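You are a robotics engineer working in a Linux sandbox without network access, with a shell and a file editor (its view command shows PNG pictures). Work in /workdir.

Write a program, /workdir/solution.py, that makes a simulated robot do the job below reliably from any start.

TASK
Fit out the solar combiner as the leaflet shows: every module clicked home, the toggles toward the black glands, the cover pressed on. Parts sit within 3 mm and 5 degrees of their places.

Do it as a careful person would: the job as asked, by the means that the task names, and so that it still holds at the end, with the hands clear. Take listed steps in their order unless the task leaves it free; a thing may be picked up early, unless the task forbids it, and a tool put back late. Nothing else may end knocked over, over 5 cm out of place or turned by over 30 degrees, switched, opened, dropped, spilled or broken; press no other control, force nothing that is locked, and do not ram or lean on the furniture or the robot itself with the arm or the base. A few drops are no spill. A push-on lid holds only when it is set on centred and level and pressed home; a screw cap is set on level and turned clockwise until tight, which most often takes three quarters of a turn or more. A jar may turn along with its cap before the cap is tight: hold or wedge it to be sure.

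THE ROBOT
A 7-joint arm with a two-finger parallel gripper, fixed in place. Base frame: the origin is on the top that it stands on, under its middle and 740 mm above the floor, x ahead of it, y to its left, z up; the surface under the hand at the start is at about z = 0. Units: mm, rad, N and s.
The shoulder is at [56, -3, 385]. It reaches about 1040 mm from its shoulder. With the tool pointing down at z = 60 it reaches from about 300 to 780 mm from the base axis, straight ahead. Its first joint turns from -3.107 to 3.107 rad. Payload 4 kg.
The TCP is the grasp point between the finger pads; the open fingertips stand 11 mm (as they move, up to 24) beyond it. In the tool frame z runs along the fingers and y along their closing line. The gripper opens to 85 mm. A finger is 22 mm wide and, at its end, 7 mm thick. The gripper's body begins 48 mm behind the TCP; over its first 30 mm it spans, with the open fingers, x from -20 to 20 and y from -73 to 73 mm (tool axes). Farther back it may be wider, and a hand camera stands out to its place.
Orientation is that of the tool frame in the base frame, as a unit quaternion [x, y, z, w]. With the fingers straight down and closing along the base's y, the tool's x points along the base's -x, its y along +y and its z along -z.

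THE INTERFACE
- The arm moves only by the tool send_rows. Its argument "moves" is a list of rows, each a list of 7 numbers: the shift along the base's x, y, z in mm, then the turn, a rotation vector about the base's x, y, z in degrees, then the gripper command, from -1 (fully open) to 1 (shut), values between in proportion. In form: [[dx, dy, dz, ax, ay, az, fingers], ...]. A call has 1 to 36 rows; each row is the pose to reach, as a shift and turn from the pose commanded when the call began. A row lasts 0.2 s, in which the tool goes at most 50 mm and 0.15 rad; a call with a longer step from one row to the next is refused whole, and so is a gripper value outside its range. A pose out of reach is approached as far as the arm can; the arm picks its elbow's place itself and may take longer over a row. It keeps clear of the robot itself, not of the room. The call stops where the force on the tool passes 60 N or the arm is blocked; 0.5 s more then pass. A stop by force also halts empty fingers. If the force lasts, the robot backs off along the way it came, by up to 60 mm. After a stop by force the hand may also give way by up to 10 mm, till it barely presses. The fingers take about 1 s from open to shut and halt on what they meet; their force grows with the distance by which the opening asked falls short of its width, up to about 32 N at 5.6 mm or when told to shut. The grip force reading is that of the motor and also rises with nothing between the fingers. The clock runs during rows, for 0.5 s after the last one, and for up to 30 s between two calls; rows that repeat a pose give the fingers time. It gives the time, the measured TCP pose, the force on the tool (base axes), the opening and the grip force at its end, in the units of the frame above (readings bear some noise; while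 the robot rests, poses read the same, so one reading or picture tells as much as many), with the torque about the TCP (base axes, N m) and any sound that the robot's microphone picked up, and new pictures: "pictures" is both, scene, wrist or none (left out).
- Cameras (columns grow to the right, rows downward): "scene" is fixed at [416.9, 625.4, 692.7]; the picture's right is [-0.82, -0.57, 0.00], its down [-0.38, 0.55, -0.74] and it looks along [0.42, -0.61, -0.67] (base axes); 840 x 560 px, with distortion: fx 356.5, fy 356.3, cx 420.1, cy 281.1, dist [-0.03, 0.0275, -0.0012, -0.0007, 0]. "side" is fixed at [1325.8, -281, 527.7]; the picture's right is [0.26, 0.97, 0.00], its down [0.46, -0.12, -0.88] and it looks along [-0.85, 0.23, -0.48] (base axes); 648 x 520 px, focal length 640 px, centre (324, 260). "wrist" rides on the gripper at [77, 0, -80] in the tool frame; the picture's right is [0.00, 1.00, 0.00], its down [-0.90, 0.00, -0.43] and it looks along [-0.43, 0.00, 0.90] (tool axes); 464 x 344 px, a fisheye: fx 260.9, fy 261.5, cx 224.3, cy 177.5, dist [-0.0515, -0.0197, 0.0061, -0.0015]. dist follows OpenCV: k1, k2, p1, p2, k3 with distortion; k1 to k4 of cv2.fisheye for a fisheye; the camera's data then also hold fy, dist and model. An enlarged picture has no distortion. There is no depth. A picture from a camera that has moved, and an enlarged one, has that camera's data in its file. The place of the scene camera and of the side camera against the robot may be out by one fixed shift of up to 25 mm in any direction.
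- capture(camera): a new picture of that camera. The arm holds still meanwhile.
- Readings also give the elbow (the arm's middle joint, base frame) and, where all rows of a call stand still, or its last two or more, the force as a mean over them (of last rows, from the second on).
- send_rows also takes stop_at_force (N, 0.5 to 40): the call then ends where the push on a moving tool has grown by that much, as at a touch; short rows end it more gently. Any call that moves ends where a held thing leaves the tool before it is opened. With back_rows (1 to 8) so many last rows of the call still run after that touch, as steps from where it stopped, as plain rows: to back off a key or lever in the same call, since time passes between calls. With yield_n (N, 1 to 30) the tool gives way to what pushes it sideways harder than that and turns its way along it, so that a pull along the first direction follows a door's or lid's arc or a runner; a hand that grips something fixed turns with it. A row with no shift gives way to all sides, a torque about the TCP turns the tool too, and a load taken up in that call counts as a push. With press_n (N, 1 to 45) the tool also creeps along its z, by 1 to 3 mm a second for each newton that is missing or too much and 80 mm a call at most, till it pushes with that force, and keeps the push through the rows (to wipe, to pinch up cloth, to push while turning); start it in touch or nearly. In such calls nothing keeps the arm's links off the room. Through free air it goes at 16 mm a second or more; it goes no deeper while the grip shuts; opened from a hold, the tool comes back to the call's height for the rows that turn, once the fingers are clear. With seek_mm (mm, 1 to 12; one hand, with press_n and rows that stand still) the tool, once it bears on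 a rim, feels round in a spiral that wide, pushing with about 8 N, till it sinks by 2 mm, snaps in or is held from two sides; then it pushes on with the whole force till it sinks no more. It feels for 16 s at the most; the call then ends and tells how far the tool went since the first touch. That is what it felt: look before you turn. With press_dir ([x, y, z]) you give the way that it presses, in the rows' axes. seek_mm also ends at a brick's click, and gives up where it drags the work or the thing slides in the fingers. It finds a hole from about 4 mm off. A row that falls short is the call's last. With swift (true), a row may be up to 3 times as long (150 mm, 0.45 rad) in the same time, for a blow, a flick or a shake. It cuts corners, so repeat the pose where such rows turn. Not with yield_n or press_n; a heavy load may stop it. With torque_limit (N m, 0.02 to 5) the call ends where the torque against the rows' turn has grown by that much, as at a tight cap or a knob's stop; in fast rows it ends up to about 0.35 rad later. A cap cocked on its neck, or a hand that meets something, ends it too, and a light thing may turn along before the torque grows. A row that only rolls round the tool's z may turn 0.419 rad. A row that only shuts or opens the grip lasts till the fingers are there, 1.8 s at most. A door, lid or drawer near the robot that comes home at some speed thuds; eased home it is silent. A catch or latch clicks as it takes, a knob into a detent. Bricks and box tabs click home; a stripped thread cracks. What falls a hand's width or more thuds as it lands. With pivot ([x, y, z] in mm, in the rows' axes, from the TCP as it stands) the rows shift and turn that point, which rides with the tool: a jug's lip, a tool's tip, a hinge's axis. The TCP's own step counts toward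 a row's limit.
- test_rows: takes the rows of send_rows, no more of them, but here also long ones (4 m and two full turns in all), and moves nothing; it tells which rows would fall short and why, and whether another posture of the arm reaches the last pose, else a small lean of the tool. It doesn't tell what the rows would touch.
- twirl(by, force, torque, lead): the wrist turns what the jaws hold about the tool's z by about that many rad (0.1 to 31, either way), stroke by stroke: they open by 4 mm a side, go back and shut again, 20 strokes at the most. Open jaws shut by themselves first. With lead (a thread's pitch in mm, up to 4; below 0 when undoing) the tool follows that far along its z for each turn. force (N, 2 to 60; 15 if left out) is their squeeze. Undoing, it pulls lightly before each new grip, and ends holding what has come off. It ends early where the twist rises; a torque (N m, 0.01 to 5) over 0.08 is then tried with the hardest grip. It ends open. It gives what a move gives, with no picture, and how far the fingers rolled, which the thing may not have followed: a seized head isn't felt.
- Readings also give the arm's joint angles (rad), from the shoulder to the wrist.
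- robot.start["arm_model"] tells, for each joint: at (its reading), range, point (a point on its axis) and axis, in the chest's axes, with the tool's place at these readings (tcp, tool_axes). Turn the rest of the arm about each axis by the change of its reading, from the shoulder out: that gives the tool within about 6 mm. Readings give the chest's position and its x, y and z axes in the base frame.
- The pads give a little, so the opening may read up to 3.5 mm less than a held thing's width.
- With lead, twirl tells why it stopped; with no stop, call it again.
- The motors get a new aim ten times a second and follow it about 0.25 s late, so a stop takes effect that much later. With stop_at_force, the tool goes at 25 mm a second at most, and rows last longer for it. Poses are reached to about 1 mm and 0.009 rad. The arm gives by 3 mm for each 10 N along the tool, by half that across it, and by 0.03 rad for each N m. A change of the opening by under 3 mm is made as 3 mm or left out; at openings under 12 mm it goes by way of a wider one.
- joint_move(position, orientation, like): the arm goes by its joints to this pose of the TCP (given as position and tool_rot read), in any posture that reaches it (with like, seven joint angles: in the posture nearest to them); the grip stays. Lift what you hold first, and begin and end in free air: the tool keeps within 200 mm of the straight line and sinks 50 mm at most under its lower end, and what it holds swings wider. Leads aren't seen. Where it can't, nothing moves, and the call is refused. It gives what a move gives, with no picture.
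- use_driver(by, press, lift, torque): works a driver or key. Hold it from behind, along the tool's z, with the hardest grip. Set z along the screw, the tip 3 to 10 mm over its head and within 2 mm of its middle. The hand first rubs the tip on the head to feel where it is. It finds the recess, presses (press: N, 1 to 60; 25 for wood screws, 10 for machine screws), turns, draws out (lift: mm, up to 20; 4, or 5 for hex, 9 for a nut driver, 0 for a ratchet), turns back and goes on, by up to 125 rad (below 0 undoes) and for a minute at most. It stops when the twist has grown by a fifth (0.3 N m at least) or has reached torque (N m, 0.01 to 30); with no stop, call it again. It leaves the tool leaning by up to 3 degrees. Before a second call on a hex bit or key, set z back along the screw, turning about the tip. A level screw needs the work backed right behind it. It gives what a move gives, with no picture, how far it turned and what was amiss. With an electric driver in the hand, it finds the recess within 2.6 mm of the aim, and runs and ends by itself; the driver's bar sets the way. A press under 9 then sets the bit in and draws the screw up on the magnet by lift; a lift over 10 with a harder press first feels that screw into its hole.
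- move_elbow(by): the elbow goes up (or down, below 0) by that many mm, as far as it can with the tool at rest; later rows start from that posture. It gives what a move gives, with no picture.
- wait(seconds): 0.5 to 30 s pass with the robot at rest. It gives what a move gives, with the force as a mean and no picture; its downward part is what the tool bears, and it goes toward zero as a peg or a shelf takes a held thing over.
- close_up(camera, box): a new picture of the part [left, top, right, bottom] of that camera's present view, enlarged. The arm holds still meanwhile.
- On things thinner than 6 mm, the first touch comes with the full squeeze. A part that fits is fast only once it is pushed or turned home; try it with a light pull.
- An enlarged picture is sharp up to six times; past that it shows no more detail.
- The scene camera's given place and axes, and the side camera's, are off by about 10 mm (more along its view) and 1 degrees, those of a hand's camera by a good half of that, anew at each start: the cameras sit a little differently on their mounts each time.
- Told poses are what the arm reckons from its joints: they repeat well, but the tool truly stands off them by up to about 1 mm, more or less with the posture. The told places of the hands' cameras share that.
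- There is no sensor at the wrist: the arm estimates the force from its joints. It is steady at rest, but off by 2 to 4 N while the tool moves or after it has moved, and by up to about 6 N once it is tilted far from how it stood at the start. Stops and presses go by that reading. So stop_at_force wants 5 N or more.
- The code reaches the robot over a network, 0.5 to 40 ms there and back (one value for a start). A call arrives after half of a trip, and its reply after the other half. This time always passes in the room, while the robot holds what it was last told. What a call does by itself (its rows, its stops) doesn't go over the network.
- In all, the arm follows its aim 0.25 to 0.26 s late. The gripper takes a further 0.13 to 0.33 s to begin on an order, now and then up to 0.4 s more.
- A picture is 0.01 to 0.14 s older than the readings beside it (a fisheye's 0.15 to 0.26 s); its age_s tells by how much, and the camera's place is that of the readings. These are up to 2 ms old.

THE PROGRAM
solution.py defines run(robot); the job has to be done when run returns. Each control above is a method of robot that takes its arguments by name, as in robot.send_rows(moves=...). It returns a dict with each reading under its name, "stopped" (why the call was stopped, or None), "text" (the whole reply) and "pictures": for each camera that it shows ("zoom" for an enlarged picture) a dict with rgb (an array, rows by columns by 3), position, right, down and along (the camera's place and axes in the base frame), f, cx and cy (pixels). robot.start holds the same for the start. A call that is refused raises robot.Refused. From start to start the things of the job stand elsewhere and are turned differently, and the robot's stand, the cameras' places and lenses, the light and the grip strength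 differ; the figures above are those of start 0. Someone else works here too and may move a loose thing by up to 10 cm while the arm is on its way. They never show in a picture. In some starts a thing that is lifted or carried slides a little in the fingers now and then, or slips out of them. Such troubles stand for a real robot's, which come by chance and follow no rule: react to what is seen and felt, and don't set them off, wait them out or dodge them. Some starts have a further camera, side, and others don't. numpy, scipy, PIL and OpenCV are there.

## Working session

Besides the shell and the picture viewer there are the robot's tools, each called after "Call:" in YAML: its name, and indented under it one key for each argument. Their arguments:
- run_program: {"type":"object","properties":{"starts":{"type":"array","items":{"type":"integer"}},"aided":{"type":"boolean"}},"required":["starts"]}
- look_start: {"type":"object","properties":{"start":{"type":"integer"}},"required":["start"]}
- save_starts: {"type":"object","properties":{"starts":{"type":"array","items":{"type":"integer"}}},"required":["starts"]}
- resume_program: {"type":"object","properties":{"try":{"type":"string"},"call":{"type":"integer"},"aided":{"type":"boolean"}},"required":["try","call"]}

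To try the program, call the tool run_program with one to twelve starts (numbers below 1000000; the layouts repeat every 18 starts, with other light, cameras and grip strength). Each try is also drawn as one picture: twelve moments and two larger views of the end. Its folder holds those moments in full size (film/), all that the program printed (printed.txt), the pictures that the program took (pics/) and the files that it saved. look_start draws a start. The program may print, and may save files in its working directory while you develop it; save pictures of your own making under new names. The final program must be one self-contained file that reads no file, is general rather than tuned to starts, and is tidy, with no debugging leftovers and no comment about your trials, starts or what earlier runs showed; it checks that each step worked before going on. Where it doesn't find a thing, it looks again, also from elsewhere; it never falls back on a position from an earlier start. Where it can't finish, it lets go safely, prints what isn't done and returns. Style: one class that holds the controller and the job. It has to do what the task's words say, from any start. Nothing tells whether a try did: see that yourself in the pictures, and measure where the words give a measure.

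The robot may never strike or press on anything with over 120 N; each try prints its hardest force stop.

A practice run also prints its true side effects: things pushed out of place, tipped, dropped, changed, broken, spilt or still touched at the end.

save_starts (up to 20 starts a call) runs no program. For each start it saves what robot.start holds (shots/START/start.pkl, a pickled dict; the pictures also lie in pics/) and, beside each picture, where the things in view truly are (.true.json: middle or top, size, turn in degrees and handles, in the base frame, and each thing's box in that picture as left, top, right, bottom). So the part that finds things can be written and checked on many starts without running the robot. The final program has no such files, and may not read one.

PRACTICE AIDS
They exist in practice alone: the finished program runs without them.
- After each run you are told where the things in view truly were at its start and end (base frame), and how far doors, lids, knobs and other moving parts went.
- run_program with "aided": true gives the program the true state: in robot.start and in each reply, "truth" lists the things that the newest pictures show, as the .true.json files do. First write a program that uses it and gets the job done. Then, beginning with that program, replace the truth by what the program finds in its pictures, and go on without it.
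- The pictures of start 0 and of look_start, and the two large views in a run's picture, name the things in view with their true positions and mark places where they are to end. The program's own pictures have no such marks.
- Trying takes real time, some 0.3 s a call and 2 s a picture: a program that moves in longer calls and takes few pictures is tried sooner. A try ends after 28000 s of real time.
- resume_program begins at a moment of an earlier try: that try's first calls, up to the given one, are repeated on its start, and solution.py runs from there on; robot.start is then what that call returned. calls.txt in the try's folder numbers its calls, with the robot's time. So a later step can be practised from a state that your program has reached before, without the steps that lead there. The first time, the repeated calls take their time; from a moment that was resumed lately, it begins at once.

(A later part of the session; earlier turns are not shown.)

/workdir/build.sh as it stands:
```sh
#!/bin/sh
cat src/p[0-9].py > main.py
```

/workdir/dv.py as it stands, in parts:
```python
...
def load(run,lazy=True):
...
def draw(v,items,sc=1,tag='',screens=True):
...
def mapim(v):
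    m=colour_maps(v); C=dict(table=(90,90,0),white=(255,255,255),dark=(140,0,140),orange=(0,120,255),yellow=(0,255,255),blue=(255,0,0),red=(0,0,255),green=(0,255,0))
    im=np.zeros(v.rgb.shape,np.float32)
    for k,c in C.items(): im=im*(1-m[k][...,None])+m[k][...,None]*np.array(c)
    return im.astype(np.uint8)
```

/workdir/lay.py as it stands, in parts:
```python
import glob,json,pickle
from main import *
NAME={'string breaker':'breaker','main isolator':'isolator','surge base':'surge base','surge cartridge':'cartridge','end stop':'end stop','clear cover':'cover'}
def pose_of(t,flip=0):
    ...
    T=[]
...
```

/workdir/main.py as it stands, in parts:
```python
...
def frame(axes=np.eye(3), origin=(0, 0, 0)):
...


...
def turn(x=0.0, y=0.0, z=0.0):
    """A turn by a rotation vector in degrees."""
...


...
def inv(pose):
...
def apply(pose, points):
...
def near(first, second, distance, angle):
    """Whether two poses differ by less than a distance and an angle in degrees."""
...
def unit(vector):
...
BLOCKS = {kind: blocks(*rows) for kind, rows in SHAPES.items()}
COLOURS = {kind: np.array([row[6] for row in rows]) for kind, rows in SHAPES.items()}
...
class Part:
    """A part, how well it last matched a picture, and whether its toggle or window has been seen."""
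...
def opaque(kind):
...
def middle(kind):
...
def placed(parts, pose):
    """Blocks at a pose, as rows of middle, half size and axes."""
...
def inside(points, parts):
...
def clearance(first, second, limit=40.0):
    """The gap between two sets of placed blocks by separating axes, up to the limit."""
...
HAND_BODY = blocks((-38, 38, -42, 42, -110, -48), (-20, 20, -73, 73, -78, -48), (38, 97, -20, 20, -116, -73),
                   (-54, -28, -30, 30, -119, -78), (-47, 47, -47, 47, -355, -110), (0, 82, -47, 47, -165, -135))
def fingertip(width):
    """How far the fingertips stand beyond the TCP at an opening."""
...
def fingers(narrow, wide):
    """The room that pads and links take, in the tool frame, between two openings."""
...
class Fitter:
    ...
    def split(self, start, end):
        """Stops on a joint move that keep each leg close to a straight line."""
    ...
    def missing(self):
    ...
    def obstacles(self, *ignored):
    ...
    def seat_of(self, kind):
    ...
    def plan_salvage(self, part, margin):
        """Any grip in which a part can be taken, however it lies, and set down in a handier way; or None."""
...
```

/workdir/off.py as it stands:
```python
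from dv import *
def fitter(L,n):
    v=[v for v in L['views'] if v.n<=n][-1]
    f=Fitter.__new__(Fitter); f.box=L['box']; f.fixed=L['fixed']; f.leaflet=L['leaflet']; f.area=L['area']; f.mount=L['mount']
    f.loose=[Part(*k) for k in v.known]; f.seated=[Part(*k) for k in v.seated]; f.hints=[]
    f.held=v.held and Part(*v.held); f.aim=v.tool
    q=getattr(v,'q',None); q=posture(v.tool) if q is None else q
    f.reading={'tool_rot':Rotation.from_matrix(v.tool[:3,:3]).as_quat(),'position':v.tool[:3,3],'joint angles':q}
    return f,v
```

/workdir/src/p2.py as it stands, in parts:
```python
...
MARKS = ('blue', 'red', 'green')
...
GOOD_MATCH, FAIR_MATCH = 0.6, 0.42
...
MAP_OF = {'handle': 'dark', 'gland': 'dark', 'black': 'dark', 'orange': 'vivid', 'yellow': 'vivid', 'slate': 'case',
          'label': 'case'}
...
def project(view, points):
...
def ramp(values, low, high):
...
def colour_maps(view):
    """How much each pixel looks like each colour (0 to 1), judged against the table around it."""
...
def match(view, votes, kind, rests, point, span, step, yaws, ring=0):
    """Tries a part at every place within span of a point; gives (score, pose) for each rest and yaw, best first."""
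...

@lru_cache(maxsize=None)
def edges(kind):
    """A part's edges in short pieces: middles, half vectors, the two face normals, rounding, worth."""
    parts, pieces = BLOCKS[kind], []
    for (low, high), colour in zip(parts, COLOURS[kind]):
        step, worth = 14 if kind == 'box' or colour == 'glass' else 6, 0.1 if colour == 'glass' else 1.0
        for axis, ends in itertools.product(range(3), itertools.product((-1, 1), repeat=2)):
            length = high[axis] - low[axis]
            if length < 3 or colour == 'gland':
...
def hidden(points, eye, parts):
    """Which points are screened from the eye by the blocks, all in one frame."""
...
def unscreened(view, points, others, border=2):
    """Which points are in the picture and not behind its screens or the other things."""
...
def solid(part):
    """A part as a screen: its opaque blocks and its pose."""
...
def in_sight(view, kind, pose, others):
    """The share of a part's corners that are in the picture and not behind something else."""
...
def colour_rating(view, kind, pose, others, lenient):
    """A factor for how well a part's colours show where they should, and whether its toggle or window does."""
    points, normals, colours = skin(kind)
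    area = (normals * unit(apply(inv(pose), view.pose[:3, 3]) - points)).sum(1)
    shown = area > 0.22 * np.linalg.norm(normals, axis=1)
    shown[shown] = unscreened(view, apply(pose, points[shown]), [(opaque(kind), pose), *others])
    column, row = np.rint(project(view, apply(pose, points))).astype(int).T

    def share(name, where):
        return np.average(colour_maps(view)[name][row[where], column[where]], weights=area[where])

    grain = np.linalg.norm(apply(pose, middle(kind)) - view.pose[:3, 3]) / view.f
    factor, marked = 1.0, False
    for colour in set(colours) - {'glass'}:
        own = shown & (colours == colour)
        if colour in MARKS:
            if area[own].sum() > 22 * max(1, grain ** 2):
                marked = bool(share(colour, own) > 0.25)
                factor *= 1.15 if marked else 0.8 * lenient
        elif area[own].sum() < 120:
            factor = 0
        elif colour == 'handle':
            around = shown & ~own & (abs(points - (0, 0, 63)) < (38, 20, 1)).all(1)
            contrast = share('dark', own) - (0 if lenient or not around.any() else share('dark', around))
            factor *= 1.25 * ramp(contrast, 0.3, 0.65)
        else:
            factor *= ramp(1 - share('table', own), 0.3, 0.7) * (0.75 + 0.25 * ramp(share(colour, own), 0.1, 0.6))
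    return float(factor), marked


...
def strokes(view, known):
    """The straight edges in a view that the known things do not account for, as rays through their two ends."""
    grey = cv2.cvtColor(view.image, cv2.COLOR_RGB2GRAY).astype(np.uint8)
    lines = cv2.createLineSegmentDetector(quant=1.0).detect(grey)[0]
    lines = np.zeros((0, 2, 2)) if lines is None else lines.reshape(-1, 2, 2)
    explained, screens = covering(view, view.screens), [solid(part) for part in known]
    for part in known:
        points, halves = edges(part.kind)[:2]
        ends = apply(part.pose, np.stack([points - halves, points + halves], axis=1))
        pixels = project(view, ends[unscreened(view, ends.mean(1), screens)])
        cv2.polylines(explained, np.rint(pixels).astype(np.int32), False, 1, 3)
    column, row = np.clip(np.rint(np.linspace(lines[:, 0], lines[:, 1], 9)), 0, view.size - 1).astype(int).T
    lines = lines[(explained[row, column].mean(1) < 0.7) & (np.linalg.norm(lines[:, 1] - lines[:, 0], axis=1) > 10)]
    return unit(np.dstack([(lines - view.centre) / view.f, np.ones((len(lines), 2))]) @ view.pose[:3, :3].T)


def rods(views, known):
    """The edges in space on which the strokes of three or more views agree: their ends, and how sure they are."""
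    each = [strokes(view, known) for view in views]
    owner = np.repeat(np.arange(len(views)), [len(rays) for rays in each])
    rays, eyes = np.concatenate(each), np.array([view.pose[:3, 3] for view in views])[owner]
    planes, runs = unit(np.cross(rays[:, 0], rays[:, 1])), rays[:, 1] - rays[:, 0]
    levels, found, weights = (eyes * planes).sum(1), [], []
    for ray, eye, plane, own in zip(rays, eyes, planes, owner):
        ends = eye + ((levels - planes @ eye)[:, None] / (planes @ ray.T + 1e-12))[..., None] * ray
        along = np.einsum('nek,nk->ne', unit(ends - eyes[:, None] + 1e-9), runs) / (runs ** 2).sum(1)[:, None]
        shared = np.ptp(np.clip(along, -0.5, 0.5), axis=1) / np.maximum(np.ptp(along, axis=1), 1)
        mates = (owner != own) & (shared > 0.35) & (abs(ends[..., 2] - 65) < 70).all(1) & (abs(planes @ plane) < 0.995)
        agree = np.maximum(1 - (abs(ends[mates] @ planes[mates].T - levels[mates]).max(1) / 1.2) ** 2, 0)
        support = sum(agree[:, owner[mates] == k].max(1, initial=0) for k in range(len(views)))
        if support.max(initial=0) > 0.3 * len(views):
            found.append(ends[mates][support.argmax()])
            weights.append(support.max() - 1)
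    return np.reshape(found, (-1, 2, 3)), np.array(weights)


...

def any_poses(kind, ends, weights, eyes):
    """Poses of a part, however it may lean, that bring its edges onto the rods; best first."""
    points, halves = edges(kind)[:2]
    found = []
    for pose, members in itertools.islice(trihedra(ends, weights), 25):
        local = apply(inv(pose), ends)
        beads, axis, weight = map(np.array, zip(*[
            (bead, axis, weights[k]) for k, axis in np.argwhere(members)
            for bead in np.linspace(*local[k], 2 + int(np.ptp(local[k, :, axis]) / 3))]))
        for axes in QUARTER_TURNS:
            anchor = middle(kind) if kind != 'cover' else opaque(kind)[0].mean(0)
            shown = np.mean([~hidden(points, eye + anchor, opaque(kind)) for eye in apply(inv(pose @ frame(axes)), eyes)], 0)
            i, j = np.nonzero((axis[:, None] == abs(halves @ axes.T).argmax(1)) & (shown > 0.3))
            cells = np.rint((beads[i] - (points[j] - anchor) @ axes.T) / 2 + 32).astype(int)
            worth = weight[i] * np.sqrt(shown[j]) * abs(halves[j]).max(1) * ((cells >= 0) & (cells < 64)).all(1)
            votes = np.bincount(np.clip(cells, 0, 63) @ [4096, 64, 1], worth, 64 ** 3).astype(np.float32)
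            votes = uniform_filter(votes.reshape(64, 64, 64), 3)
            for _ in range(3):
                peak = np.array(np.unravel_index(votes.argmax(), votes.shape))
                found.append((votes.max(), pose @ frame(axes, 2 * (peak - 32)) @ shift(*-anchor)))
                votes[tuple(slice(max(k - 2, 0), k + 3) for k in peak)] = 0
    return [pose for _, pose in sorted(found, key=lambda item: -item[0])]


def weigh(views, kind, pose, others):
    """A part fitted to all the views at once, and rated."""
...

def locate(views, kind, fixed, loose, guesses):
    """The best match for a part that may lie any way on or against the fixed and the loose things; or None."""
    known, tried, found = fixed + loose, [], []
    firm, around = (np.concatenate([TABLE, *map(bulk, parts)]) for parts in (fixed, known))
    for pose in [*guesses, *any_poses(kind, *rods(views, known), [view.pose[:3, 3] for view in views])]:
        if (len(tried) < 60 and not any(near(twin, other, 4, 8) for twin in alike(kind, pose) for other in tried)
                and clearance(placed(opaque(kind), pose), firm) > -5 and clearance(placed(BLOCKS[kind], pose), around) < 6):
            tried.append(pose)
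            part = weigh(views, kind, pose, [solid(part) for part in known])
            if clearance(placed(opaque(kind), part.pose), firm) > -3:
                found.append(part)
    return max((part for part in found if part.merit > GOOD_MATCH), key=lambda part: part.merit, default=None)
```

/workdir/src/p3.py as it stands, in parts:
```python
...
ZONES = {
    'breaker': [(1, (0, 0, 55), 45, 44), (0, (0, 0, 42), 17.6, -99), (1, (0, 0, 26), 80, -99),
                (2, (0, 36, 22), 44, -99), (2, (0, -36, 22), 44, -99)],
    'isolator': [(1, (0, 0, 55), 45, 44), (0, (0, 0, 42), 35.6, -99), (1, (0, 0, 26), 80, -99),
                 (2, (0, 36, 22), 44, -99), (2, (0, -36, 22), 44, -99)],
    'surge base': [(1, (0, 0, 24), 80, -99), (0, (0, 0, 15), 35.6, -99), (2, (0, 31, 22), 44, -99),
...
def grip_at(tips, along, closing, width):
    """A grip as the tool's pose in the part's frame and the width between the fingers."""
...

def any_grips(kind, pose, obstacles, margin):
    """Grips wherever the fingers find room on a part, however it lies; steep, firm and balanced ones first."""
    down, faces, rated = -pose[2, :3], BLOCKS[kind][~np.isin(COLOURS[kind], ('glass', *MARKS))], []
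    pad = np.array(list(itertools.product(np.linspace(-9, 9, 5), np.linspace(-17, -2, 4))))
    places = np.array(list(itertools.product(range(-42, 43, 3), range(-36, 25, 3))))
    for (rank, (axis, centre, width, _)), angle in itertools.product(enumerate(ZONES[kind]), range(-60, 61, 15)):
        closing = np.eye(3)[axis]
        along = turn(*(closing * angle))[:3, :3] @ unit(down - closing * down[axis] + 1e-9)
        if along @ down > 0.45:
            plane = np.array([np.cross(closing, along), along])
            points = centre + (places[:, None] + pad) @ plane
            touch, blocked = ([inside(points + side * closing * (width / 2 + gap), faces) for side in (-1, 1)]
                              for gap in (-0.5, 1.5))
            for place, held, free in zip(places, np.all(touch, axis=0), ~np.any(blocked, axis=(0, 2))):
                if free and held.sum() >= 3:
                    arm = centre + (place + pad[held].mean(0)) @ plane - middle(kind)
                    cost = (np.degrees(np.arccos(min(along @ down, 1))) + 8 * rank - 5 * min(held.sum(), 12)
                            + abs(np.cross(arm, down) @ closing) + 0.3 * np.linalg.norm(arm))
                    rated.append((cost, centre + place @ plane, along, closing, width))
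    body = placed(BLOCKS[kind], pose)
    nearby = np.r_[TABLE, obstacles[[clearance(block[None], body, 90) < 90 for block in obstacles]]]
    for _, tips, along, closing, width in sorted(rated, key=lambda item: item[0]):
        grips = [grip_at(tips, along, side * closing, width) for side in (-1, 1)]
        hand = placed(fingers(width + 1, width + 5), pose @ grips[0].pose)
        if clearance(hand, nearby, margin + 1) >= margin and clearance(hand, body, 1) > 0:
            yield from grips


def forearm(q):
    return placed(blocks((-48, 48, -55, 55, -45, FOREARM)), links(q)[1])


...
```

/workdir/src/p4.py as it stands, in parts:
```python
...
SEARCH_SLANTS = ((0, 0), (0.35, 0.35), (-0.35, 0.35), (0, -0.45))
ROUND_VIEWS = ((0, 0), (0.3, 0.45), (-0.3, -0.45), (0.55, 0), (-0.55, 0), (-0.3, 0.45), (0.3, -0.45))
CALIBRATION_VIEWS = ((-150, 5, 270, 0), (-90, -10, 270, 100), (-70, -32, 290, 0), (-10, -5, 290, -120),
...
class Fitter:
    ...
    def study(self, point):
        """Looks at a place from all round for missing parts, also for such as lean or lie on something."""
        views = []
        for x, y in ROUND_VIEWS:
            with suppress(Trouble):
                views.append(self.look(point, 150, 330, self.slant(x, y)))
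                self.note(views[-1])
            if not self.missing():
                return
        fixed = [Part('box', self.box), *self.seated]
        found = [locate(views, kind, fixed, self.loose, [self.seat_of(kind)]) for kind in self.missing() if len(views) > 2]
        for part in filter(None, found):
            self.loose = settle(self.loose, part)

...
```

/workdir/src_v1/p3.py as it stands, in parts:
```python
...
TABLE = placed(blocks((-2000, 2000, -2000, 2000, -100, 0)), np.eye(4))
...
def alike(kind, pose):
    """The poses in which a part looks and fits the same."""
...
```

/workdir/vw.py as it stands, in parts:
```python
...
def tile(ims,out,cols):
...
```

```bash
cd /workdir && cat > dl.sh <<'E'
#!/bin/sh
# drop log
for r in runs/$1; do echo "== $r"; grep -e DROP -e study -e Trouble -e SEATED -e Error -e ' seat ' $r/out.txt | grep -v 'Trouble: forced' | grep -v '  seat' | sed 's/; the commanded pose.*//; s/stopped in row [0-9]*: //; s/calls [0-9]* //; s/^\[\([0-9]*\) [0-9]*s\]/\1/' | cut -c1-${2:-130} | uniq -c | sed 's/^ *1 //' | tr '\n' '|' | sed 's/|[0-9]* SEATED [a-z ]*/ OK/g' | tr '|' '\n'; done
E
chmod +x dl.sh; ./dl.sh '035_*'
```

```text
== runs/035_start55
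69 DROP breaker descent 88
96 study [-63.   0.  21.] [('break:up(541,168)0.92*', (1), [-61.0, -22.0, 45.0], 7, (1.7))] OK OK OK
240 DROP breaker travel [20. 16.]
267 study [10. 14. 21.] [('break:ri(457,196)1.05*', (1), [23.0, -50.0, 34.0], 90, (1.0))]
298 study [ -30. -142.    8.] [('cartr:le(511,289)0.99', (0), [-31.0, -143.0, 9.0], 90, (0.9))] OK
405 DROP isolator travel [-14. -36.]
414 study [ -3. -30.  21.] [('isola:le(320,274)0.98*', (0), [160.0, -128.0, 18.0], 90, (1.0))] OK
552 DROP surge base travel [-16.   3.]
579 study [35.  2. 21.] [('surge:ri(415,152)0.78', (1), [66.0, -6.0, 30.0], 90, (1.4))] OK
718 DROP cartridge travel [-73.  21.]
727 study [-33.  19.  21.] [('cartr:fr(504,-20)0.75', (0), [-24.0, 166.0, 23.0], 90, (1.1)), ('end s:le(431,10)0.80', (0), [49.0,  OK
870 DROP cartridge descent 40
897 study [63.  0. 21.] [('cartr:up(418,146)0.94*', (1), [62.0, 0.0, 50.0], 3, (1.9))] OK
1039 DROP end stop descent 65
1066 study [77.  0. 21.] [('end s:ba(398,106)0.73', (1), [82.0, 41.0, 27.0], 90, (1.7))] OK
1202 DROP cover descent 63
1229 study [ 1.  0. 21.] [('cover:up(480,146)0.79', (1), [-0.0, 0.0, 64.0], 0, (2.3))] OK
== runs/035_start56
69 DROP breaker descent 36
96 study [-63.  -0.  20.] [('break:up(503,263)1.01*', (1), [-62.0, 17.0, 44.0], 7, (2.0))] OK OK OK
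266 DROP breaker travel [10.  0.]
293 study [-4.  2. 20.] [('cartr:le(301,269)0.88*', (0), [76.0, -130.0, 9.0], 90, (1.9)), ('break:ri(403,187)1.12*', (1), [63.0, -
Trouble: the breaker has moved in the fingers. OK
Trouble: the arm did not get there (the held thing left the tool
442 study [-81. 158.  20.] [('isola:le(661,207)1.02*', (0), [-134.0, 168.0, 18.0], 90, (2.4))]
486 DROP isolator descent 94
513 study [18. -0. 20.] [('isola:ri(421,178)1.05*', (1), [56.0, 19.0, 37.0], 77, (2.0))]
Trouble: the arm did not get there (the held thing left the tool
562 study [-36. 137.  20.] [('isola:ri(587,142)1.12*', (0), [-35.0, 162.0, 18.0], 90, (2.6))] OK
Trouble: the surge base is not where it was.
Trouble: the arm did not get there (the held thing left the tool
689 study [-174.   -6.   20.] [('surge:le(602,308)0.77', (0), [-164.0, 55.0, 18.0], 90, (2.7))]
738 DROP surge base travel [6. 6.]
765 study [56.  6. 20.] [('surge:up(394,203)0.81', (1), [57.0, -18.0, 31.0], 7, (2.2))]
Trouble: the surge base has moved in the fingers. OK
932 DROP cartridge travel [-19.  -1.]
944 study [14.  0. 20.] [('cartr:le(658,121)1.03*', (0), [-71.0, 227.0, 9.0], 90, (3.6))]
Trouble: the cartridge has moved in the fingers. OK
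1093 DROP cartridge travel [7. 9.]
1102 study [66. 12. 20.] [('cartr:le(320,85)0.83', (0), [192.0, 13.0, 9.0], 90, (1.6))] OK
1275 DROP end stop descent 58
1302 study [77.  0. 20.] [('end s:up(396,172)0.77', (1), [78.0, 5.0, 25.0], 9, (2.5))]
      9 Trouble: no way to take the end stop.
== runs/035_start57
68 DROP breaker travel [ 15. -28.]
95 study [-49. -26.  20.] [('break:le(421,100)1.06*', (1), [-52.0, 19.0, 37.0], 91, (1.6))] OK OK OK
268 DROP breaker travel [ 15. -25.]
280 study [ -4. -25.  20.] [('break:le(477,323)0.96*', (0), [145.0, 136.0, 9.0], 90, (1.3))] OK
391 DROP isolator travel [-10.   1.]
418 study [ 7. -3. 20.] [('isola:ba(566,265)1.10*', (1), [167.0, 33.0, 42.0], 90, (1.0))]
463 study [177.   5.  20.] [('isola:ba(566,265)1.06*', (1), [167.0, 33.0, 43.0], 90, (0.8))] OK
605 DROP surge base descent 99
632 study [54. -0. 20.] [('surge:up(502,169)0.81', (1), [55.0, 10.0, 31.0], 7, (1.2))] OK
787 DROP cartridge descent 78
814 study [45.  1. 20.] [('cartr:le(521,174)0.90', (1), [71.0, -0.0, 37.0], 119, (1.6))] OK
982 DROP cartridge descent 59
1009 study [63. -0. 20.] [('cartr:le(523,176)1.01*', (1), [73.0, -0.0, 39.0], 86, (1.8))] OK
1177 DROP end stop descent 64
1204 study [76.  0. 20.] []
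1249 study [ 0.  0. 20.] []
1270 study [328.  30.  20.] []
1291 study [390.  34.  20.] []
1314 study [223.  -4.  20.] [('end s:up(515,187)0.69', (1), [76.0, 13.0, 25.0], 10, (0.8))]
      9 Trouble: no way to take the end stop.
== runs/035_start59
Trouble: the hand did not get through (the held thing left the tool
71 study [ -62. -168.   20.] [('break:up(640,-126)1.11*', (0), [-61.0, -168.0, 35.0], 0, (1.3))]
86 DROP breaker travel [-41.  35.]
95 study [-106.   35.   20.] [('break:le(571,-367)0.88*', (0), [-183.0, 50.0, 9.0], 90, (0.4))] OK OK OK
296 DROP breaker travel [ 39. -10.]
323 study [ 26. -11.  20.] [('break:ri(496,-75)1.07*', (1), [77.0, -102.0, 24.0], 95, (1.3))]
Trouble: the arm did not get there (the held thing left the tool
374 study [-148. -183.   20.] [('break:up(696,-162)1.12*', (0), [-126.0, -183.0, 35.0], 0, (1.2))] OK
480 DROP isolator travel [-18.  37.]
489 study [ 1. 39. 20.] [('isola:ri(332,-249)1.06*', (0), [70.0, 137.0, 18.0], 90, (0.9))] OK
659 DROP surge base travel [-44.  24.]
668 study [ 5. 24. 20.] [('surge:fr(395,-273)0.67', (0), [8.0, 109.0, 40.0], 90, (0.4))]
Trouble: the arm did not get there (the held thing left the tool
724 study [ -86. -210.   20.] [('surge:up(689,-120)0.81', (0), [-91.0, -207.0, 22.0], 0, (1.0))] OK
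837 DROP cartridge descent 37
864 study [45.  0. 20.] [('cartr:ov(447,-171)0.90', (1), [43.0, 1.0, 50.0], 180, (1.6))]
Trouble: the hand did not get through (the held thing left the tool
909 study [ 264. -221.   20.] [('cartr:up(447,141)1.12*', (0), [265.0, -220.0, 21.0], 0, (1.1))]
Trouble: the hand did not get through (the held thing left the tool
926 study [ 265. -221.   20.] [('cartr:up(448,135)1.11*', (0), [260.0, -216.0, 21.0], 0, (0.6))] OK
Trouble: the cartridge is not where it was.
1072 DROP cartridge descent 99
1099 study [63.  0. 20.] [('cartr:le(417,-140)1.00*', (1), [87.0, -0.0, 38.0], 62, (1.2))] OK
1211 DROP end stop travel [ 38. -36.]
1220 study [110. -37.  20.] [('end s:le(396,-84)0.92', (0), [141.0, -25.0, 5.0], 90, (1.3))]
Trouble: the arm did not get there (the held thing left the tool
1301 study [ 42. -74.  20.] [('end s:le(562,-31)0.79', (0), [62.0, -181.0, 5.0], 90, (0.9))] OK
Trouble: the hand did not get through (the held thing left the tool
1413 study [ 283. -174.   20.] [('cover:up(401,120)0.83', (0), [282.0, -173.0, 38.0], 0, (1.1))]
1431 DROP cover travel [-23.  -0.]
1458 study [-23.  -0.  20.] [('cover:fr(516,-205)0.65', (1), [-29.0, -25.0, 108.0], 109, (42.7))]
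Trouble: the arm did not get there (the held thing left the tool
1497 study [ 133. -208.   20.] [('cover:up(428,-36)0.84', (1), [153.0, -82.0, 62.0], 16, (1.9))] OK
```

```bash
cd /workdir && cat > st.py <<'E'
from off import *
def study(run,n):
    L=load(run); V=[v for v in L['views'] if v.n<=n][-7:]
    for v in V: v.image=v.image
    f,_=fitter(L,V[-2].n); f.failures=[]
    return f,V
if __name__=='__main__':
    import sys,main
    f,V=study(sys.argv[1],int(sys.argv[2])); kind=sys.argv[3]
    W=[]; w=main.weigh
    def weigh2(views,kind,pose,others):
        p=w(views,kind,pose,others); p.cols=[round(colour_rating(v,kind,p.pose,others,True)[0],2) for v in views]; p.sight=[round(float(in_sight(v,kind,p.pose,others)),1) for v in views]; W.append(p); return p
    main.weigh=weigh2
    p=locate(V,kind,[Part('box',f.box)]+f.seated,f.loose,[f.seat_of(kind)])
    T=[t for v in V for t in v.truth if NAME.get(t['name'])==kind] if 0 else []
    for k,o in sorted(enumerate(W),key=lambda o:-o[1].merit)[:5]: print(k,len(W),round(o.merit,2),apply(inv(f.box),o.centre).round(),round(np.degrees(np.arccos(o.pose[2,2]))),o.cols,o.sight)
    o=max(W,key=lambda o:o.merit)
    ims=[]
    for v in V:
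        im=draw(v,[(kind,o.pose)],2); c=(project(v,o.centre)*2).astype(int); r=int(sys.argv[4]) if sys.argv[4:] else 150
        im=cv2.copyMakeBorder(im,r,r,r,r,0); ims.append(cv2.resize(im[max(c[1],0):c[1]+2*r,max(c[0],0):c[0]+2*r],(300,300)))
    tile(ims,'v/a.png',4)
E
python3 st.py 035_start57 1204 'end stop'; python3 st.py 035_start57 1314 'end stop';  python3 st.py 035_start57 1249 'end stop'
```

```text
1 10 0.35 [43. -6. 91.] 89 [0.75, 0.75, 0.75, 0.75, 0.75, 0.75, 0.75] [0.7, 0.7, 0.7, 0.7, 0.7, 0.7, 0.7]
0 10 0.29 [73.  1. 22.] 4 [0.78, 0.0, 0.78, 0.0, 0.79, 0.78, 0.75] [0.8, 0.0, 0.7, 0.0, 0.7, 0.7, 0.2]
8 10 0.27 [69.  9. 51.] 98 [0.75, 0.75, 0.75, 0.65, 0.77, 0.75, 0.75] [0.7, 0.4, 0.7, 0.4, 0.7, 0.7, 0.4]
4 10 0.27 [54.  3. 91.] 90 [0.75, 0.75, 0.75, 0.21, 0.75, 0.75, 0.75] [0.7, 0.7, 0.7, 0.7, 0.7, 0.7, 0.7]
3 10 0.27 [55. -5. 92.] 90 [0.75, 0.75, 0.75, 0.15, 0.75, 0.75, 0.72] [0.7, 0.7, 0.7, 0.7, 0.7, 0.7, 0.7]
28 60 0.69 [76. 13. 25.] 10 [0.82, 0.8, 0.84, 0.97, 0.84, 0.84, 0.78] [0.8, 0.8, 0.5, 0.2, 0.5, 0.6, 0.8]
27 60 0.51 [76. 14. 29.] 171 [0.81, 0.8, 0.85, 0.98, 0.86, 0.83, 0.78] [1.0, 1.0, 0.9, 0.3, 0.9, 1.0, 1.0]
1 60 0.37 [86. 24. 24.] 6 [0.75, 0.75, 0.81, 0.75, 0.78, 0.77, 0.75] [0.3, 0.5, 0.2, 0.5, 0.2, 0.2, 0.5]
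50 60 0.36 [81. 16. 38.] 8 [0.8, 0.77, 0.79, 0.76, 0.8, 0.8, 0.76] [0.9, 1.0, 0.7, 0.7, 0.7, 0.9, 1.0]
0 60 0.35 [74.  1. 24.] 4 [0.79, 0.77, 0.82, 0.87, 0.8, 0.8, 0.78] [0.8, 0.7, 0.4, 0.2, 0.5, 0.7, 0.8]
6 21 0.54 [76. 17. 24.] 12 [0.84, 0.0, 0.79, 0.0, 0.81, 0.86, 0.75] [0.4, 0.0, 0.8, 0.1, 0.8, 0.8, 0.2]
7 21 0.38 [86. 12. 20.] 13 [0.76, 0.0, 0.75, 0.0, 0.75, 0.75, 0.75] [0.5, 0.0, 0.5, 0.0, 0.3, 0.5, 0.1]
5 21 0.35 [86. 18. 19.] 13 [0.77, 0.0, 0.75, 0.0, 0.75, 0.75, 0.75] [0.5, 0.0, 0.4, 0.0, 0.2, 0.5, 0.1]
3 21 0.31 [40. -4. 84.] 157 [0.75, 0.76, 0.75, 0.75, 0.75, 0.75, 0.75] [1.0, 1.0, 0.9, 1.0, 1.0, 1.0, 0.9]
1 21 0.27 [43. -6. 92.] 90 [0.75, 0.75, 0.75, 0.3, 0.75, 0.75, 0.7] [0.7, 0.7, 0.7, 0.7, 0.7, 0.7, 0.7]
```

View /workdir/v/a.png

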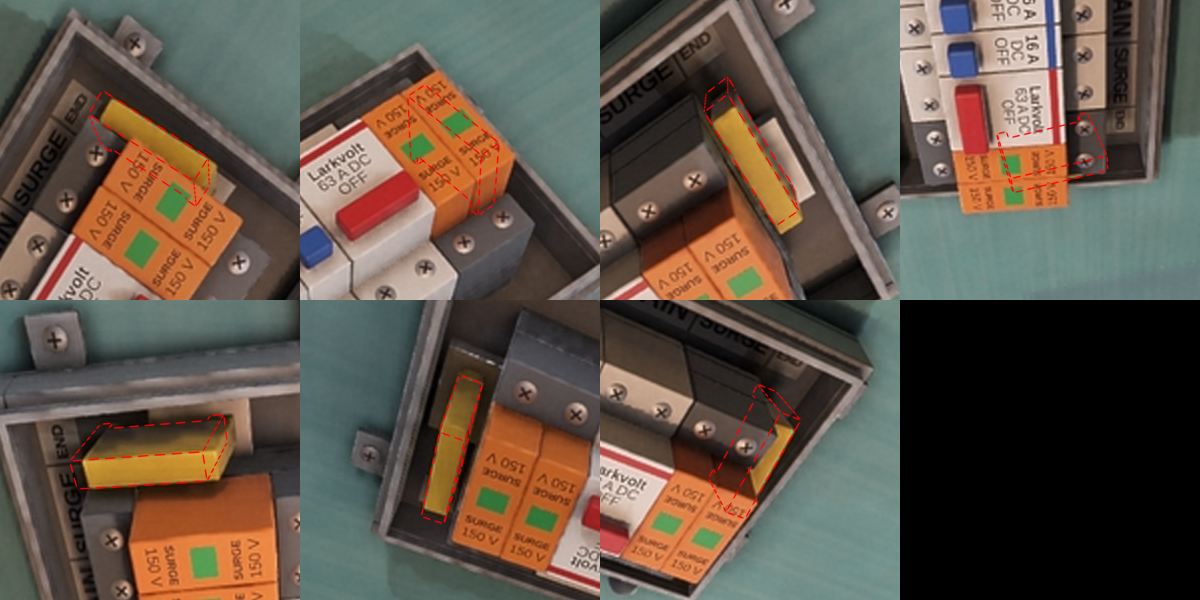

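```bash
cd /workdir && cat > t28.py <<'E'
from st import *
f,V=study('035_start57',1249)
P=apply(f.box,[76,13,38]); ims=[]
for v in (V[0],V[4],V[5]):
    c,r=project(v,P).round().astype(int); m=colour_maps(v); print(v.image[r,c],{k:round(float(x[r,c]),2) for k,x in m.items()},np.median(v.image.reshape(-1,3),0))
    ims+=[v.rgb[...,::-1],mapim(v)]
tile(ims[:4],'v/a.png',4)
E
python3 t28.py
```

```text
[153.39 104.43  32.06] {'table': 0.0, 'white': 0.0, 'dark': 0.0, 'case': 1.0, 'slate': 0.0, 'vivid': 1.0, 'orange': 0.69, 'yellow': 0.31, 'blue': 0.0, 'red': 0.0, 'green': 0.0} [ 99.57 120.26 113.7 ]
[195.28 140.27  45.81] {'table': 0.0, 'white': 0.0, 'dark': 0.0, 'case': 1.0, 'slate': 0.0, 'vivid': 1.0, 'orange': 0.53, 'yellow': 0.47, 'blue': 0.0, 'red': 0.0, 'green': 0.0} [119.92 137.94 130.94]
[144.43 104.64  34.77] {'table': 0.0, 'white': 0.0, 'dark': 0.0, 'case': 1.0, 'slate': 0.0, 'vivid': 1.0, 'orange': 0.5, 'yellow': 0.5, 'blue': 0.0, 'red': 0.0, 'green': 0.0} [103.99 124.44 119.72]
```

```bash
cd /workdir && cat > ds.py <<'E'
from off import *
from lay import NAME
import re
def build(pats):
    D=[]
    for pat in pats:
      for r in sorted(glob.glob(f'/workdir/runs/{pat}*')):
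        run=r.split('/')[-1]; L=load(run)
        for l in open(r+'/out.txt'):
            m=re.match(r'\[(\d+) .*study \[(.*?)\] calls (\d+)',l)
            if not m: continue
            n,k=int(m[1]),int(m[3]); V=[v for v in L['views'] if n-k<v.n<=n]
            if len(V)<6: continue
            f,_=fitter(L,V[-2].n); f.failures=[]; P=apply(f.box,np.array(m[2].split(),float))
            T=[t for v in V for t in v.truth if NAME.get(t['name']) in f.missing() and all(np.linalg.norm(p.centre-t['centre'])>8 for p in f.loose+f.seated) and np.linalg.norm(t['centre']-P)<130]
            if T: D.append(SimpleNamespace(name=f'{run[:3]}_{run[9:]}.{n}',f=f,views=V,t=T[0],kind=NAME[T[0]['name']]))
    return D
if __name__=='__main__':
    import sys
    D=build(sys.argv[2:]); pickle.dump(D,open(sys.argv[1],'wb')); print(len(D))
E
python3 ds.py ds1.pkl 035
cat > t29.py <<'E'
from ds import *
import main,sys
W=[]; w=main.weigh
def weigh2(*a): W.append(w(*a)); return W[-1]
main.weigh=weigh2
for n,c in enumerate(pickle.load(open(sys.argv[1],'rb'))):
    if n%2!=int(sys.argv[2]) and sys.argv[2]!='2' or sys.argv[3:] and not any(a in c.kind+c.name for a in sys.argv[3:]): continue
    for v in c.views: v.image=v.image
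    W.clear(); t=time.time(); f=c.f
    p=locate(c.views,c.kind,[Part('box',f.box)]+f.seated,f.loose,[f.seat_of(c.kind)])
    b=max(W,key=lambda o:o.merit); first=next(k for k,o in enumerate(W) if o.merit>b.merit-0.06 and np.linalg.norm(o.centre-b.centre)<1.5)
    sec=max([o.merit for o in W if np.linalg.norm(o.centre-b.centre)>10],default=0)
    print(c.name,c.kind,f'{first}/{len(W)} m {b.merit:.2f} far {sec:.2f} err',(b.centre-c.t['centre']).round(1),round(np.degrees(np.arccos(b.pose[2,2]))),c.t['tilt'],'' if p is b else 'NOT',round(time.time()-t),flush=True)
    for v in c.views: del v.image; v.maps=None
E
cat > par.sh <<'E'
#!/bin/sh
s=$1; d=$2; shift; shift
OMP_NUM_THREADS=1 python3 $s $d 0 "$@" > o0.txt 2>&1 & OMP_NUM_THREADS=1 python3 $s $d 1 "$@" > o1.txt 2>&1; wait; cat o0.txt o1.txt | sort
E
chmod +x par.sh
python3 - <<'E'
def sub(s,a,b):
    assert s.count(a)==1,(s.count(a),a); return s.replace(a,b)
s=open('/workdir/src/p2.py').read()
s=sub(s,"> 0.3 * len(views)","> 1.5")
s=sub(s,"            factor *= ramp(1 - share('table', own), 0.3, 0.7) * (0.75 + 0.25 * ramp(share(colour, own), 0.1, 0.6))\n",
"            hue = share(MAP_OF.get(colour, colour) if lenient else colour, own)\n            factor *= ramp(1 - share('table', own), 0.3, 0.7) * (0.75 + 0.25 * ramp(hue, 0.1, 0.6))\n")
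s=sub(s,'''    grey = cv2.cvtColor(view.image, cv2.COLOR_RGB2GRAY).astype(np.uint8)
    lines = cv2.createLineSegmentDetector(quant=1.0).detect(grey)[0]
    lines = np.zeros((0, 2, 2)) if lines is None else lines.reshape(-1, 2, 2)
''','''    red, green, blue = cv2.split(view.image)
    found = [cv2.createLineSegmentDetector(quant=1.0).detect(shade.astype(np.uint8))[0]
             for shade in (green, 128 + (red - blue) / 2)]
    lines = np.concatenate([np.zeros((0, 2, 2)), *(each.reshape(-1, 2, 2) for each in found if each is not None)])
''')
open('/workdir/src/p2.py','w').write(s)
E
./build.sh; ./par.sh t29.py ds1.pkl
```

```text
22
035_55.1066 end stop 20/60 m 0.77 far 0.47 err [ 0.2  0.6 -1.6] 90 90  10
035_55.1229 cover 0/60 m 0.79 far 0.54 err [ 0.3  0.7 -2.2] 0 0  17
035_55.267 breaker 2/60 m 1.05 far 0.33 err [-0.3  0.7 -0.6] 90 90  15
035_55.579 surge base 4/54 m 0.77 far 0.45 err [-0.4  1.  -1. ] 90 90  15
035_55.897 cartridge 1/60 m 1.10 far 0.46 err [-0.1  0.9 -1.6] 0 0  13
035_55.96 breaker 1/60 m 0.93 far 0.40 err [ 0.4  1.2 -0.9] 7 7  14
035_56.1302 end stop 19/60 m 0.81 far 0.53 err [-2.1  0.9 -1. ] 9 9  11
035_56.293 breaker 2/60 m 1.12 far 0.48 err [-2.3  0.6 -0.3] 92 92  14
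035_56.513 isolator 1/60 m 1.05 far 0.41 err [-1.7  0.7 -0.6] 77 77  15
035_56.765 surge base 4/60 m 0.81 far 0.46 err [-2.   0.4 -0.7] 7 7  14
035_56.96 breaker 1/60 m 1.01 far 0.45 err [-1.4  1.2 -0.9] 7 7  15
035_57.1009 cartridge 1/60 m 1.01 far 0.46 err [ 0.9  0.7 -1.5] 86 86  9
035_57.1204 end stop 27/60 m 0.69 far 0.41 err [ 0.5  0.3 -1.3] 7 11  9
035_57.1249 end stop 36/60 m 0.87 far 0.42 err [ 0.7  0.  -0.6] 10 11  9
035_57.463 isolator 1/60 m 1.07 far 0.42 err [ 0.6 -0.1 -0.5] 90 90  15
035_57.632 surge base 1/60 m 0.81 far 0.46 err [ 0.4  0.4 -1. ] 7 7  13
035_57.814 cartridge 11/60 m 0.90 far 0.38 err [ 1.1 -0.1 -1.3] 119 120  8
035_57.95 breaker 2/60 m 1.06 far 0.43 err [ 1.  -0.7 -1. ] 91 91  14
035_59.1099 cartridge 2/60 m 1.00 far 0.45 err [ 0.7 -0.4 -0.8] 62 62  9
035_59.1458 cover 56/60 m 0.75 far 0.64 err [-1.2 -2.  -0.1] 25 21  12
035_59.323 breaker 1/60 m 1.07 far 0.38 err [ 0.7 -1.  -0.5] 95 95  12
035_59.864 cartridge 1/60 m 1.15 far 0.45 err [ 0.8 -0.4 -1.1] 1 0  9
```

```bash
cd /workdir && python3 - <<'E'
def sub(s,a,b):
    assert s.count(a)==1,(s.count(a),a); return s.replace(a,b)
s=open('/workdir/src/p2.py').read()
s=sub(s,'''    points, halves = edges(kind)[:2]
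    found = []
''','''    (points, halves), anchor, found = edges(kind)[:2], core(kind)[0], []
''')
s=sub(s,'''            anchor = middle(kind) if kind != 'cover' else opaque(kind)[0].mean(0)
            shown = np.mean([~hidden(points, eye + anchor, opaque(kind)) for eye in apply(inv(pose @ frame(axes)), eyes)], 0)
''','''            if kind == 'cover' and pose[2, :3] @ axes[:, 2] < 0.6:
                continue
            seen_from = apply(inv(pose @ frame(axes)), eyes) + anchor
            shown = np.mean([~hidden(points, eye, opaque(kind)) for eye in seen_from], axis=0)
''')
s=sub(s,'''def any_poses(''','''@lru_cache(maxsize=None)
def core(kind):
    """The middle of a part's largest opaque block, and the colour map in which it shows."""
    k = np.argmax(np.prod(BLOCKS[kind][:, 1] - BLOCKS[kind][:, 0], axis=1) * (COLOURS[kind] != 'glass'))
    return BLOCKS[kind][k].mean(0), MAP_OF.get(COLOURS[kind][k], 'case')


def any_poses(''')
a=s.index('def locate(')
s=s[:a]+'''def locate(views, kind, fixed, loose, guess):
    """The best match for a part that may lie any way on or against the fixed and the loose things; or None."""
    known, (anchor, colour) = fixed + loose, core(kind)
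    others = [solid(part) for part in known]
    firm, around = (np.concatenate([TABLE, *map(bulk, parts)]) for parts in (fixed, known))
    poses = [guess, *any_poses(kind, *rods(views, known), [view.pose[:3, 3] for view in views])]
    cores = np.array([apply(pose, anchor) for pose in poses])
    votes, tried, found = np.zeros(len(poses)), [], []
    for view in views:
        seen = unscreened(view, cores, others)
        column, row = np.rint(project(view, cores[seen])).astype(int).T
        votes[seen] += colour_maps(view)[colour][row, column] - 0.6
    for pose in itertools.compress(poses, votes > 0):
        if (len(tried) < 60 and not any(near(twin, other, 4, 8) for twin in alike(kind, pose) for other in tried)
                and clearance(placed(opaque(kind), pose), firm) > -5 and clearance(placed(BLOCKS[kind], pose), around) < 6):
            tried.append(pose)
            part = weigh(views, kind, pose, others)
            if part.merit > GOOD_MATCH and clearance(placed(opaque(kind), part.pose), firm) > -3:
                found.append(part)
    return max(found, key=lambda part: part.merit, default=None)
'''
open('/workdir/src/p2.py','w').write(s)
s=open('/workdir/src/p4.py').read()
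s=sub(s,"[self.seat_of(kind)]) for kind","self.seat_of(kind)) for kind")
s=sub(s,"ROUND_VIEWS = ((0, 0), (0.3, 0.45), (-0.3, -0.45), (0.55, 0), (-0.55, 0), (-0.3, 0.45), (0.3, -0.45))",
"ROUND_VIEWS = ((0, 0), (0, 0.5), (-0.35, 0.35), (-0.5, 0), (-0.35, -0.35), (0, -0.5), (0.35, -0.35), (0.5, 0), (0.35, 0.35))")
open('/workdir/src/p4.py','w').write(s)
s=open('/workdir/src/p3.py').read()
a=s.index('def any_grips('); b=s.index('def forearm(')
s=s[:a]+'''def any_grips(kind, pose, obstacles, margin):
    """Grips wherever the fingers find room on a part, however it lies; steep, firm and balanced ones first."""
    down, faces, rated = -pose[2, :3], BLOCKS[kind][~np.isin(COLOURS[kind], ('glass', *MARKS))], []
    pad = np.array(list(itertools.product(np.arange(-10, 11, 2.5), np.arange(-18.75, 0, 2.5))))
    step = np.linalg.norm(middle(kind) - faces[:, 0].min(0)) / 18
    places = step * np.array(list(itertools.product(range(-15, 16), np.arange(-12, 9, 0.6))))
    for (rank, (axis, centre, width, _)), angle in itertools.product(enumerate(ZONES[kind]), range(-60, 61, 12)):
        closing = np.eye(3)[axis]
        along = turn(*(closing * angle))[:3, :3] @ unit(down - closing * down[axis] + 1e-9)
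        if along @ down < 0.45:
            continue
        plane = np.array([np.cross(closing, along), along])
        points = centre + (places[:, None] + pad) @ plane
        touch, blocked = ([inside(points + side * closing * (width / 2 + gap), faces) for side in (-1, 1)]
                          for gap in (-0.5, 1.5))
        for place, held, free in zip(places, np.all(touch, axis=0), ~np.any(blocked, axis=(0, 2))):
            if free and held.sum() >= 4:
                arm = centre + (place + pad[held].mean(0)) @ plane - middle(kind)
                cost = (np.degrees(np.arccos(min(along @ down, 1))) + 8 * rank - 12 * np.sqrt(min(held.sum(), 40))
                        + abs(np.cross(arm, down) @ closing) + 0.3 * np.linalg.norm(arm))
                rated.append((cost, centre + place @ plane, along, closing, width))
    body = placed(BLOCKS[kind], pose)
    nearby = np.r_[TABLE, obstacles[[clearance(block[None], body, 90) < 90 for block in obstacles]]]
    for _, tips, along, closing, width in sorted(rated, key=lambda item: item[0]):
        grips = [grip_at(tips, along, side * closing, width) for side in (-1, 1)]
        hand = placed(fingers(width + 1, width + 5), pose @ grips[0].pose)
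        if clearance(hand, nearby, margin + 1) >= margin and clearance(hand, body, 1) > 0:
            yield from (grip for grip in grips if clearance(placed(HAND_BODY, pose @ grip.pose), nearby, 9) > margin + 4)


'''+s[b:]
open('/workdir/src/p3.py','w').write(s)
E
./build.sh; sed -i 's/\[f.seat_of(c.kind)\]/f.seat_of(c.kind)/' t29.py; sed -i 's/\[f.seat_of(kind)\]/f.seat_of(kind)/' st.py
python3 - <<'E'
s=open('/workdir/t29.py').read()
s=s.replace("    for v in c.views: del v.image","""    if p:
        f.loose.append(p); t=time.time()
        for m in (3,1):
            pl=f.plan_salvage(p,m)
            if pl: break
        g=pl and pl.grip
        print(c.name,'   ',m,pl and (pl.rest,g.width,apply(g.pose,[0,0,fingertip(g.width)]).round().tolist(),g.pose[:3,2].round(1).tolist(),round(np.degrees(np.arccos(-(p.pose@g.pose)[2,2])))),round(time.time()-t,1))
    for v in c.views: del v.image""")
open('/workdir/t29.py','w').write(s)
E
./par.sh t29.py ds1.pkl; grep -A14 '^\[418' runs/035_start57/out.txt | cut -c1-150
```

```text
035_55.1066     3 ('front', 9, [-0.0, -8.0, 33.0], [0.0, 1.0, -0.0], 0) 2.0
035_55.1066 end stop 13/47 m 0.77 far 0.46 err [ 0.2  0.6 -1.7] 90 90  9
035_55.1229     3 ('upright', 14, [0.0, 0.0, 64.0], [0.0, 0.0, -1.0], 0) 0.7
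035_55.1229 cover 0/9 m 0.79 far 0.51 err [ 0.3  0.7 -2.2] 0 0  4
035_55.267     3 ('right', 45, [7.0, 0.0, 58.0], [1.0, 0.0, 0.0], 34) 3.2
035_55.267 breaker 2/60 m 1.05 far 0.31 err [-0.3  0.7 -0.5] 90 90  15
035_55.579     3 ('left', 80, [-5.0, 0.0, 21.0], [-1.0, 0.0, 0.0], 0) 2.9
035_55.579 surge base 4/44 m 0.78 far 0.45 err [-0.4  1.  -1. ] 90 90  14
035_55.897     3 ('upright', 45, [-2.0, -0.0, 26.0], [-0.0, 0.0, -1.0], 0) 1.1
035_55.897 cartridge 1/60 m 1.10 far 0.46 err [-0.1  0.9 -1.6] 0 0  13
035_55.96     3 ('upright', 17.6, [0.0, -1.0, 35.0], [0.0, -0.1, -1.0], 0) 2.4
035_55.96 breaker 12/60 m 0.93 far 0.40 err [ 0.4  1.2 -0.9] 7 7  15
035_56.1302     1 None 9.9
035_56.1302 end stop 3/39 m 0.81 far 0.54 err [-2.1  0.9 -1. ] 9 9  9
035_56.293     3 ('right', 80, [1.0, -0.0, 20.0], [0.9, 0.0, 0.4], 29) 3.0
035_56.293 breaker 2/60 m 1.12 far 0.49 err [-2.3  0.6 -0.3] 92 92  14
035_56.513     3 ('right', 45, [-2.0, -0.0, 55.0], [1.0, 0.0, -0.2], 11) 2.9
035_56.513 isolator 1/32 m 1.05 far 0.54 err [-1.7  0.7 -0.6] 77 77  11
035_56.765     3 ('upright', 80, [0.0, -0.0, 32.0], [-0.0, 0.0, -1.0], 7) 1.9
035_56.765 surge base 2/60 m 0.81 far 0.46 err [-2.   0.4 -0.7] 7 7  13
035_56.96     3 ('upright', 17.6, [0.0, 1.0, 35.0], [0.0, 0.1, -1.0], 0) 2.3
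035_56.96 breaker 2/60 m 1.01 far 0.49 err [-1.4  1.2 -0.9] 7 7  15
035_57.1009     3 ('right', 45, [4.0, 0.0, 30.0], [1.0, 0.0, -0.1], 0) 1.0
035_57.1009 cartridge 1/35 m 1.01 far 0.46 err [ 0.9  0.7 -1.5] 86 86  8
035_57.1204     1 ('upright', 45, [6.0, -0.0, 30.0], [-0.0, 0.0, -1.0], 10) 7.3
035_57.1204 end stop 2/20 m 0.88 far 0.54 err [ 0.6  0.  -0.7] 10 11  6
035_57.1249     1 ('upright', 45, [-6.0, -0.0, 31.0], [-0.0, 0.0, -1.0], 10) 7.7
035_57.1249 end stop 7/20 m 0.87 far 0.36 err [ 0.6  0.  -0.5] 10 11  7
035_57.463     3 ('back', 44, [3.0, 29.0, 22.0], [-0.6, -0.8, 0.0], 0) 3.2
035_57.463 isolator 1/60 m 1.07 far 0.42 err [ 0.6 -0.1 -0.5] 90 90  17
035_57.632     3 ('upright', 80, [-0.0, -0.0, 32.0], [0.0, 0.0, -1.0], 7) 2.1
035_57.632 surge base 1/50 m 0.81 far 0.46 err [ 0.4  0.4 -1. ] 7 7  13
035_57.814     3 ('right', 45, [-4.0, 0.0, 33.0], [0.9, 0.0, 0.5], 0) 1.2
035_57.814 cartridge 1/29 m 0.90 far 0.38 err [ 1.1 -0.1 -1.3] 119 120  8
035_57.95     3 ('left', 45, [-5.0, 0.0, 58.0], [-1.0, 0.0, 0.0], 26) 2.7
035_57.95 breaker 1/60 m 1.06 far 0.43 err [ 1.  -0.7 -1. ] 91 91  15
035_59.1099     3 ('left', 45, [-2.0, 0.0, 18.0], [-0.9, 0.0, -0.5], 0) 1.1
035_59.1099 cartridge 1/34 m 1.00 far 0.45 err [ 0.7 -0.4 -0.8] 62 62  9
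035_59.1458     3 ('upright', 14, [3.0, 0.0, 64.0], [-0.1, 0.0, -1.0], 24) 0.8
035_59.1458 cover 5/17 m 0.75 far 0.28 err [-1.2 -2.  -0.1] 25 21  5
035_59.323     3 ('right', 45, [5.0, 0.0, 58.0], [1.0, 0.0, 0.1], 23) 3.0
035_59.323 breaker 1/60 m 1.07 far 0.38 err [ 0.7 -1.  -0.5] 95 95  15
035_59.864     3 ('upright', 45, [4.0, -0.0, 26.0], [0.0, 0.0, -1.0], 0) 1.0
035_59.864 cartridge 1/33 m 1.15 far 0.45 err [ 0.8 -0.4 -1.1] 1 0  7
[418 803s] study [ 7. -3. 20.] calls 21 [('isola:ba(566,265)1.10*', (1), [167.0, 33.0, 42.0], 90, (1.0))]
[421 827s]   UNSEEN clear cover [622.0, 387.0, 39.0] box [293.  79.  39.] tilt 0 [0.0, 77.0]
[436 846s]   note - isola:ba(566,265)0.83* + cover:up(622,388)0.84
[463 951s] study [177.   5.  20.] calls 21 [('isola:ba(566,265)1.06*', (1), [167.0, 33.0, 43.0], 90, (0.8))]
[463 951s] PICK isola:ba(566,265)1.06* w 44 tilt 0
[477 996s]   hold [-0.   0.3 -0.4 -0.  -0.   0. ] 0.82 open 43.9
[477 996s] put_down back
[481 1004s]   hold [0. 0. 0. 0. 0. 0.] 0.92 open 43.9
[485 1010s]   hold [0. 0. 0. 0. 0. 0.] 0.91 open 43.9
[486 1012s]    stop stopped in row 10: the force on the tool changed by as much as was asked; the commanded pose now lies on the row's line, as far al
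[491 1021s] PICK isola:ba(530,-129)0.78* w 35.6 tilt 40
[507 1057s]   hold [-0.   0.3 -0.3  0.1 -0.   0. ] 0.81 open 35.5
[507 1057s] put_down upright
[511 1071s]   hold [0. 0. 0. 0. 0. 0.] 0.68 open 35.5
[515 1077s]   hold [0. 0. 0. 0. 0. 0.] 0.76 open 35.5
```

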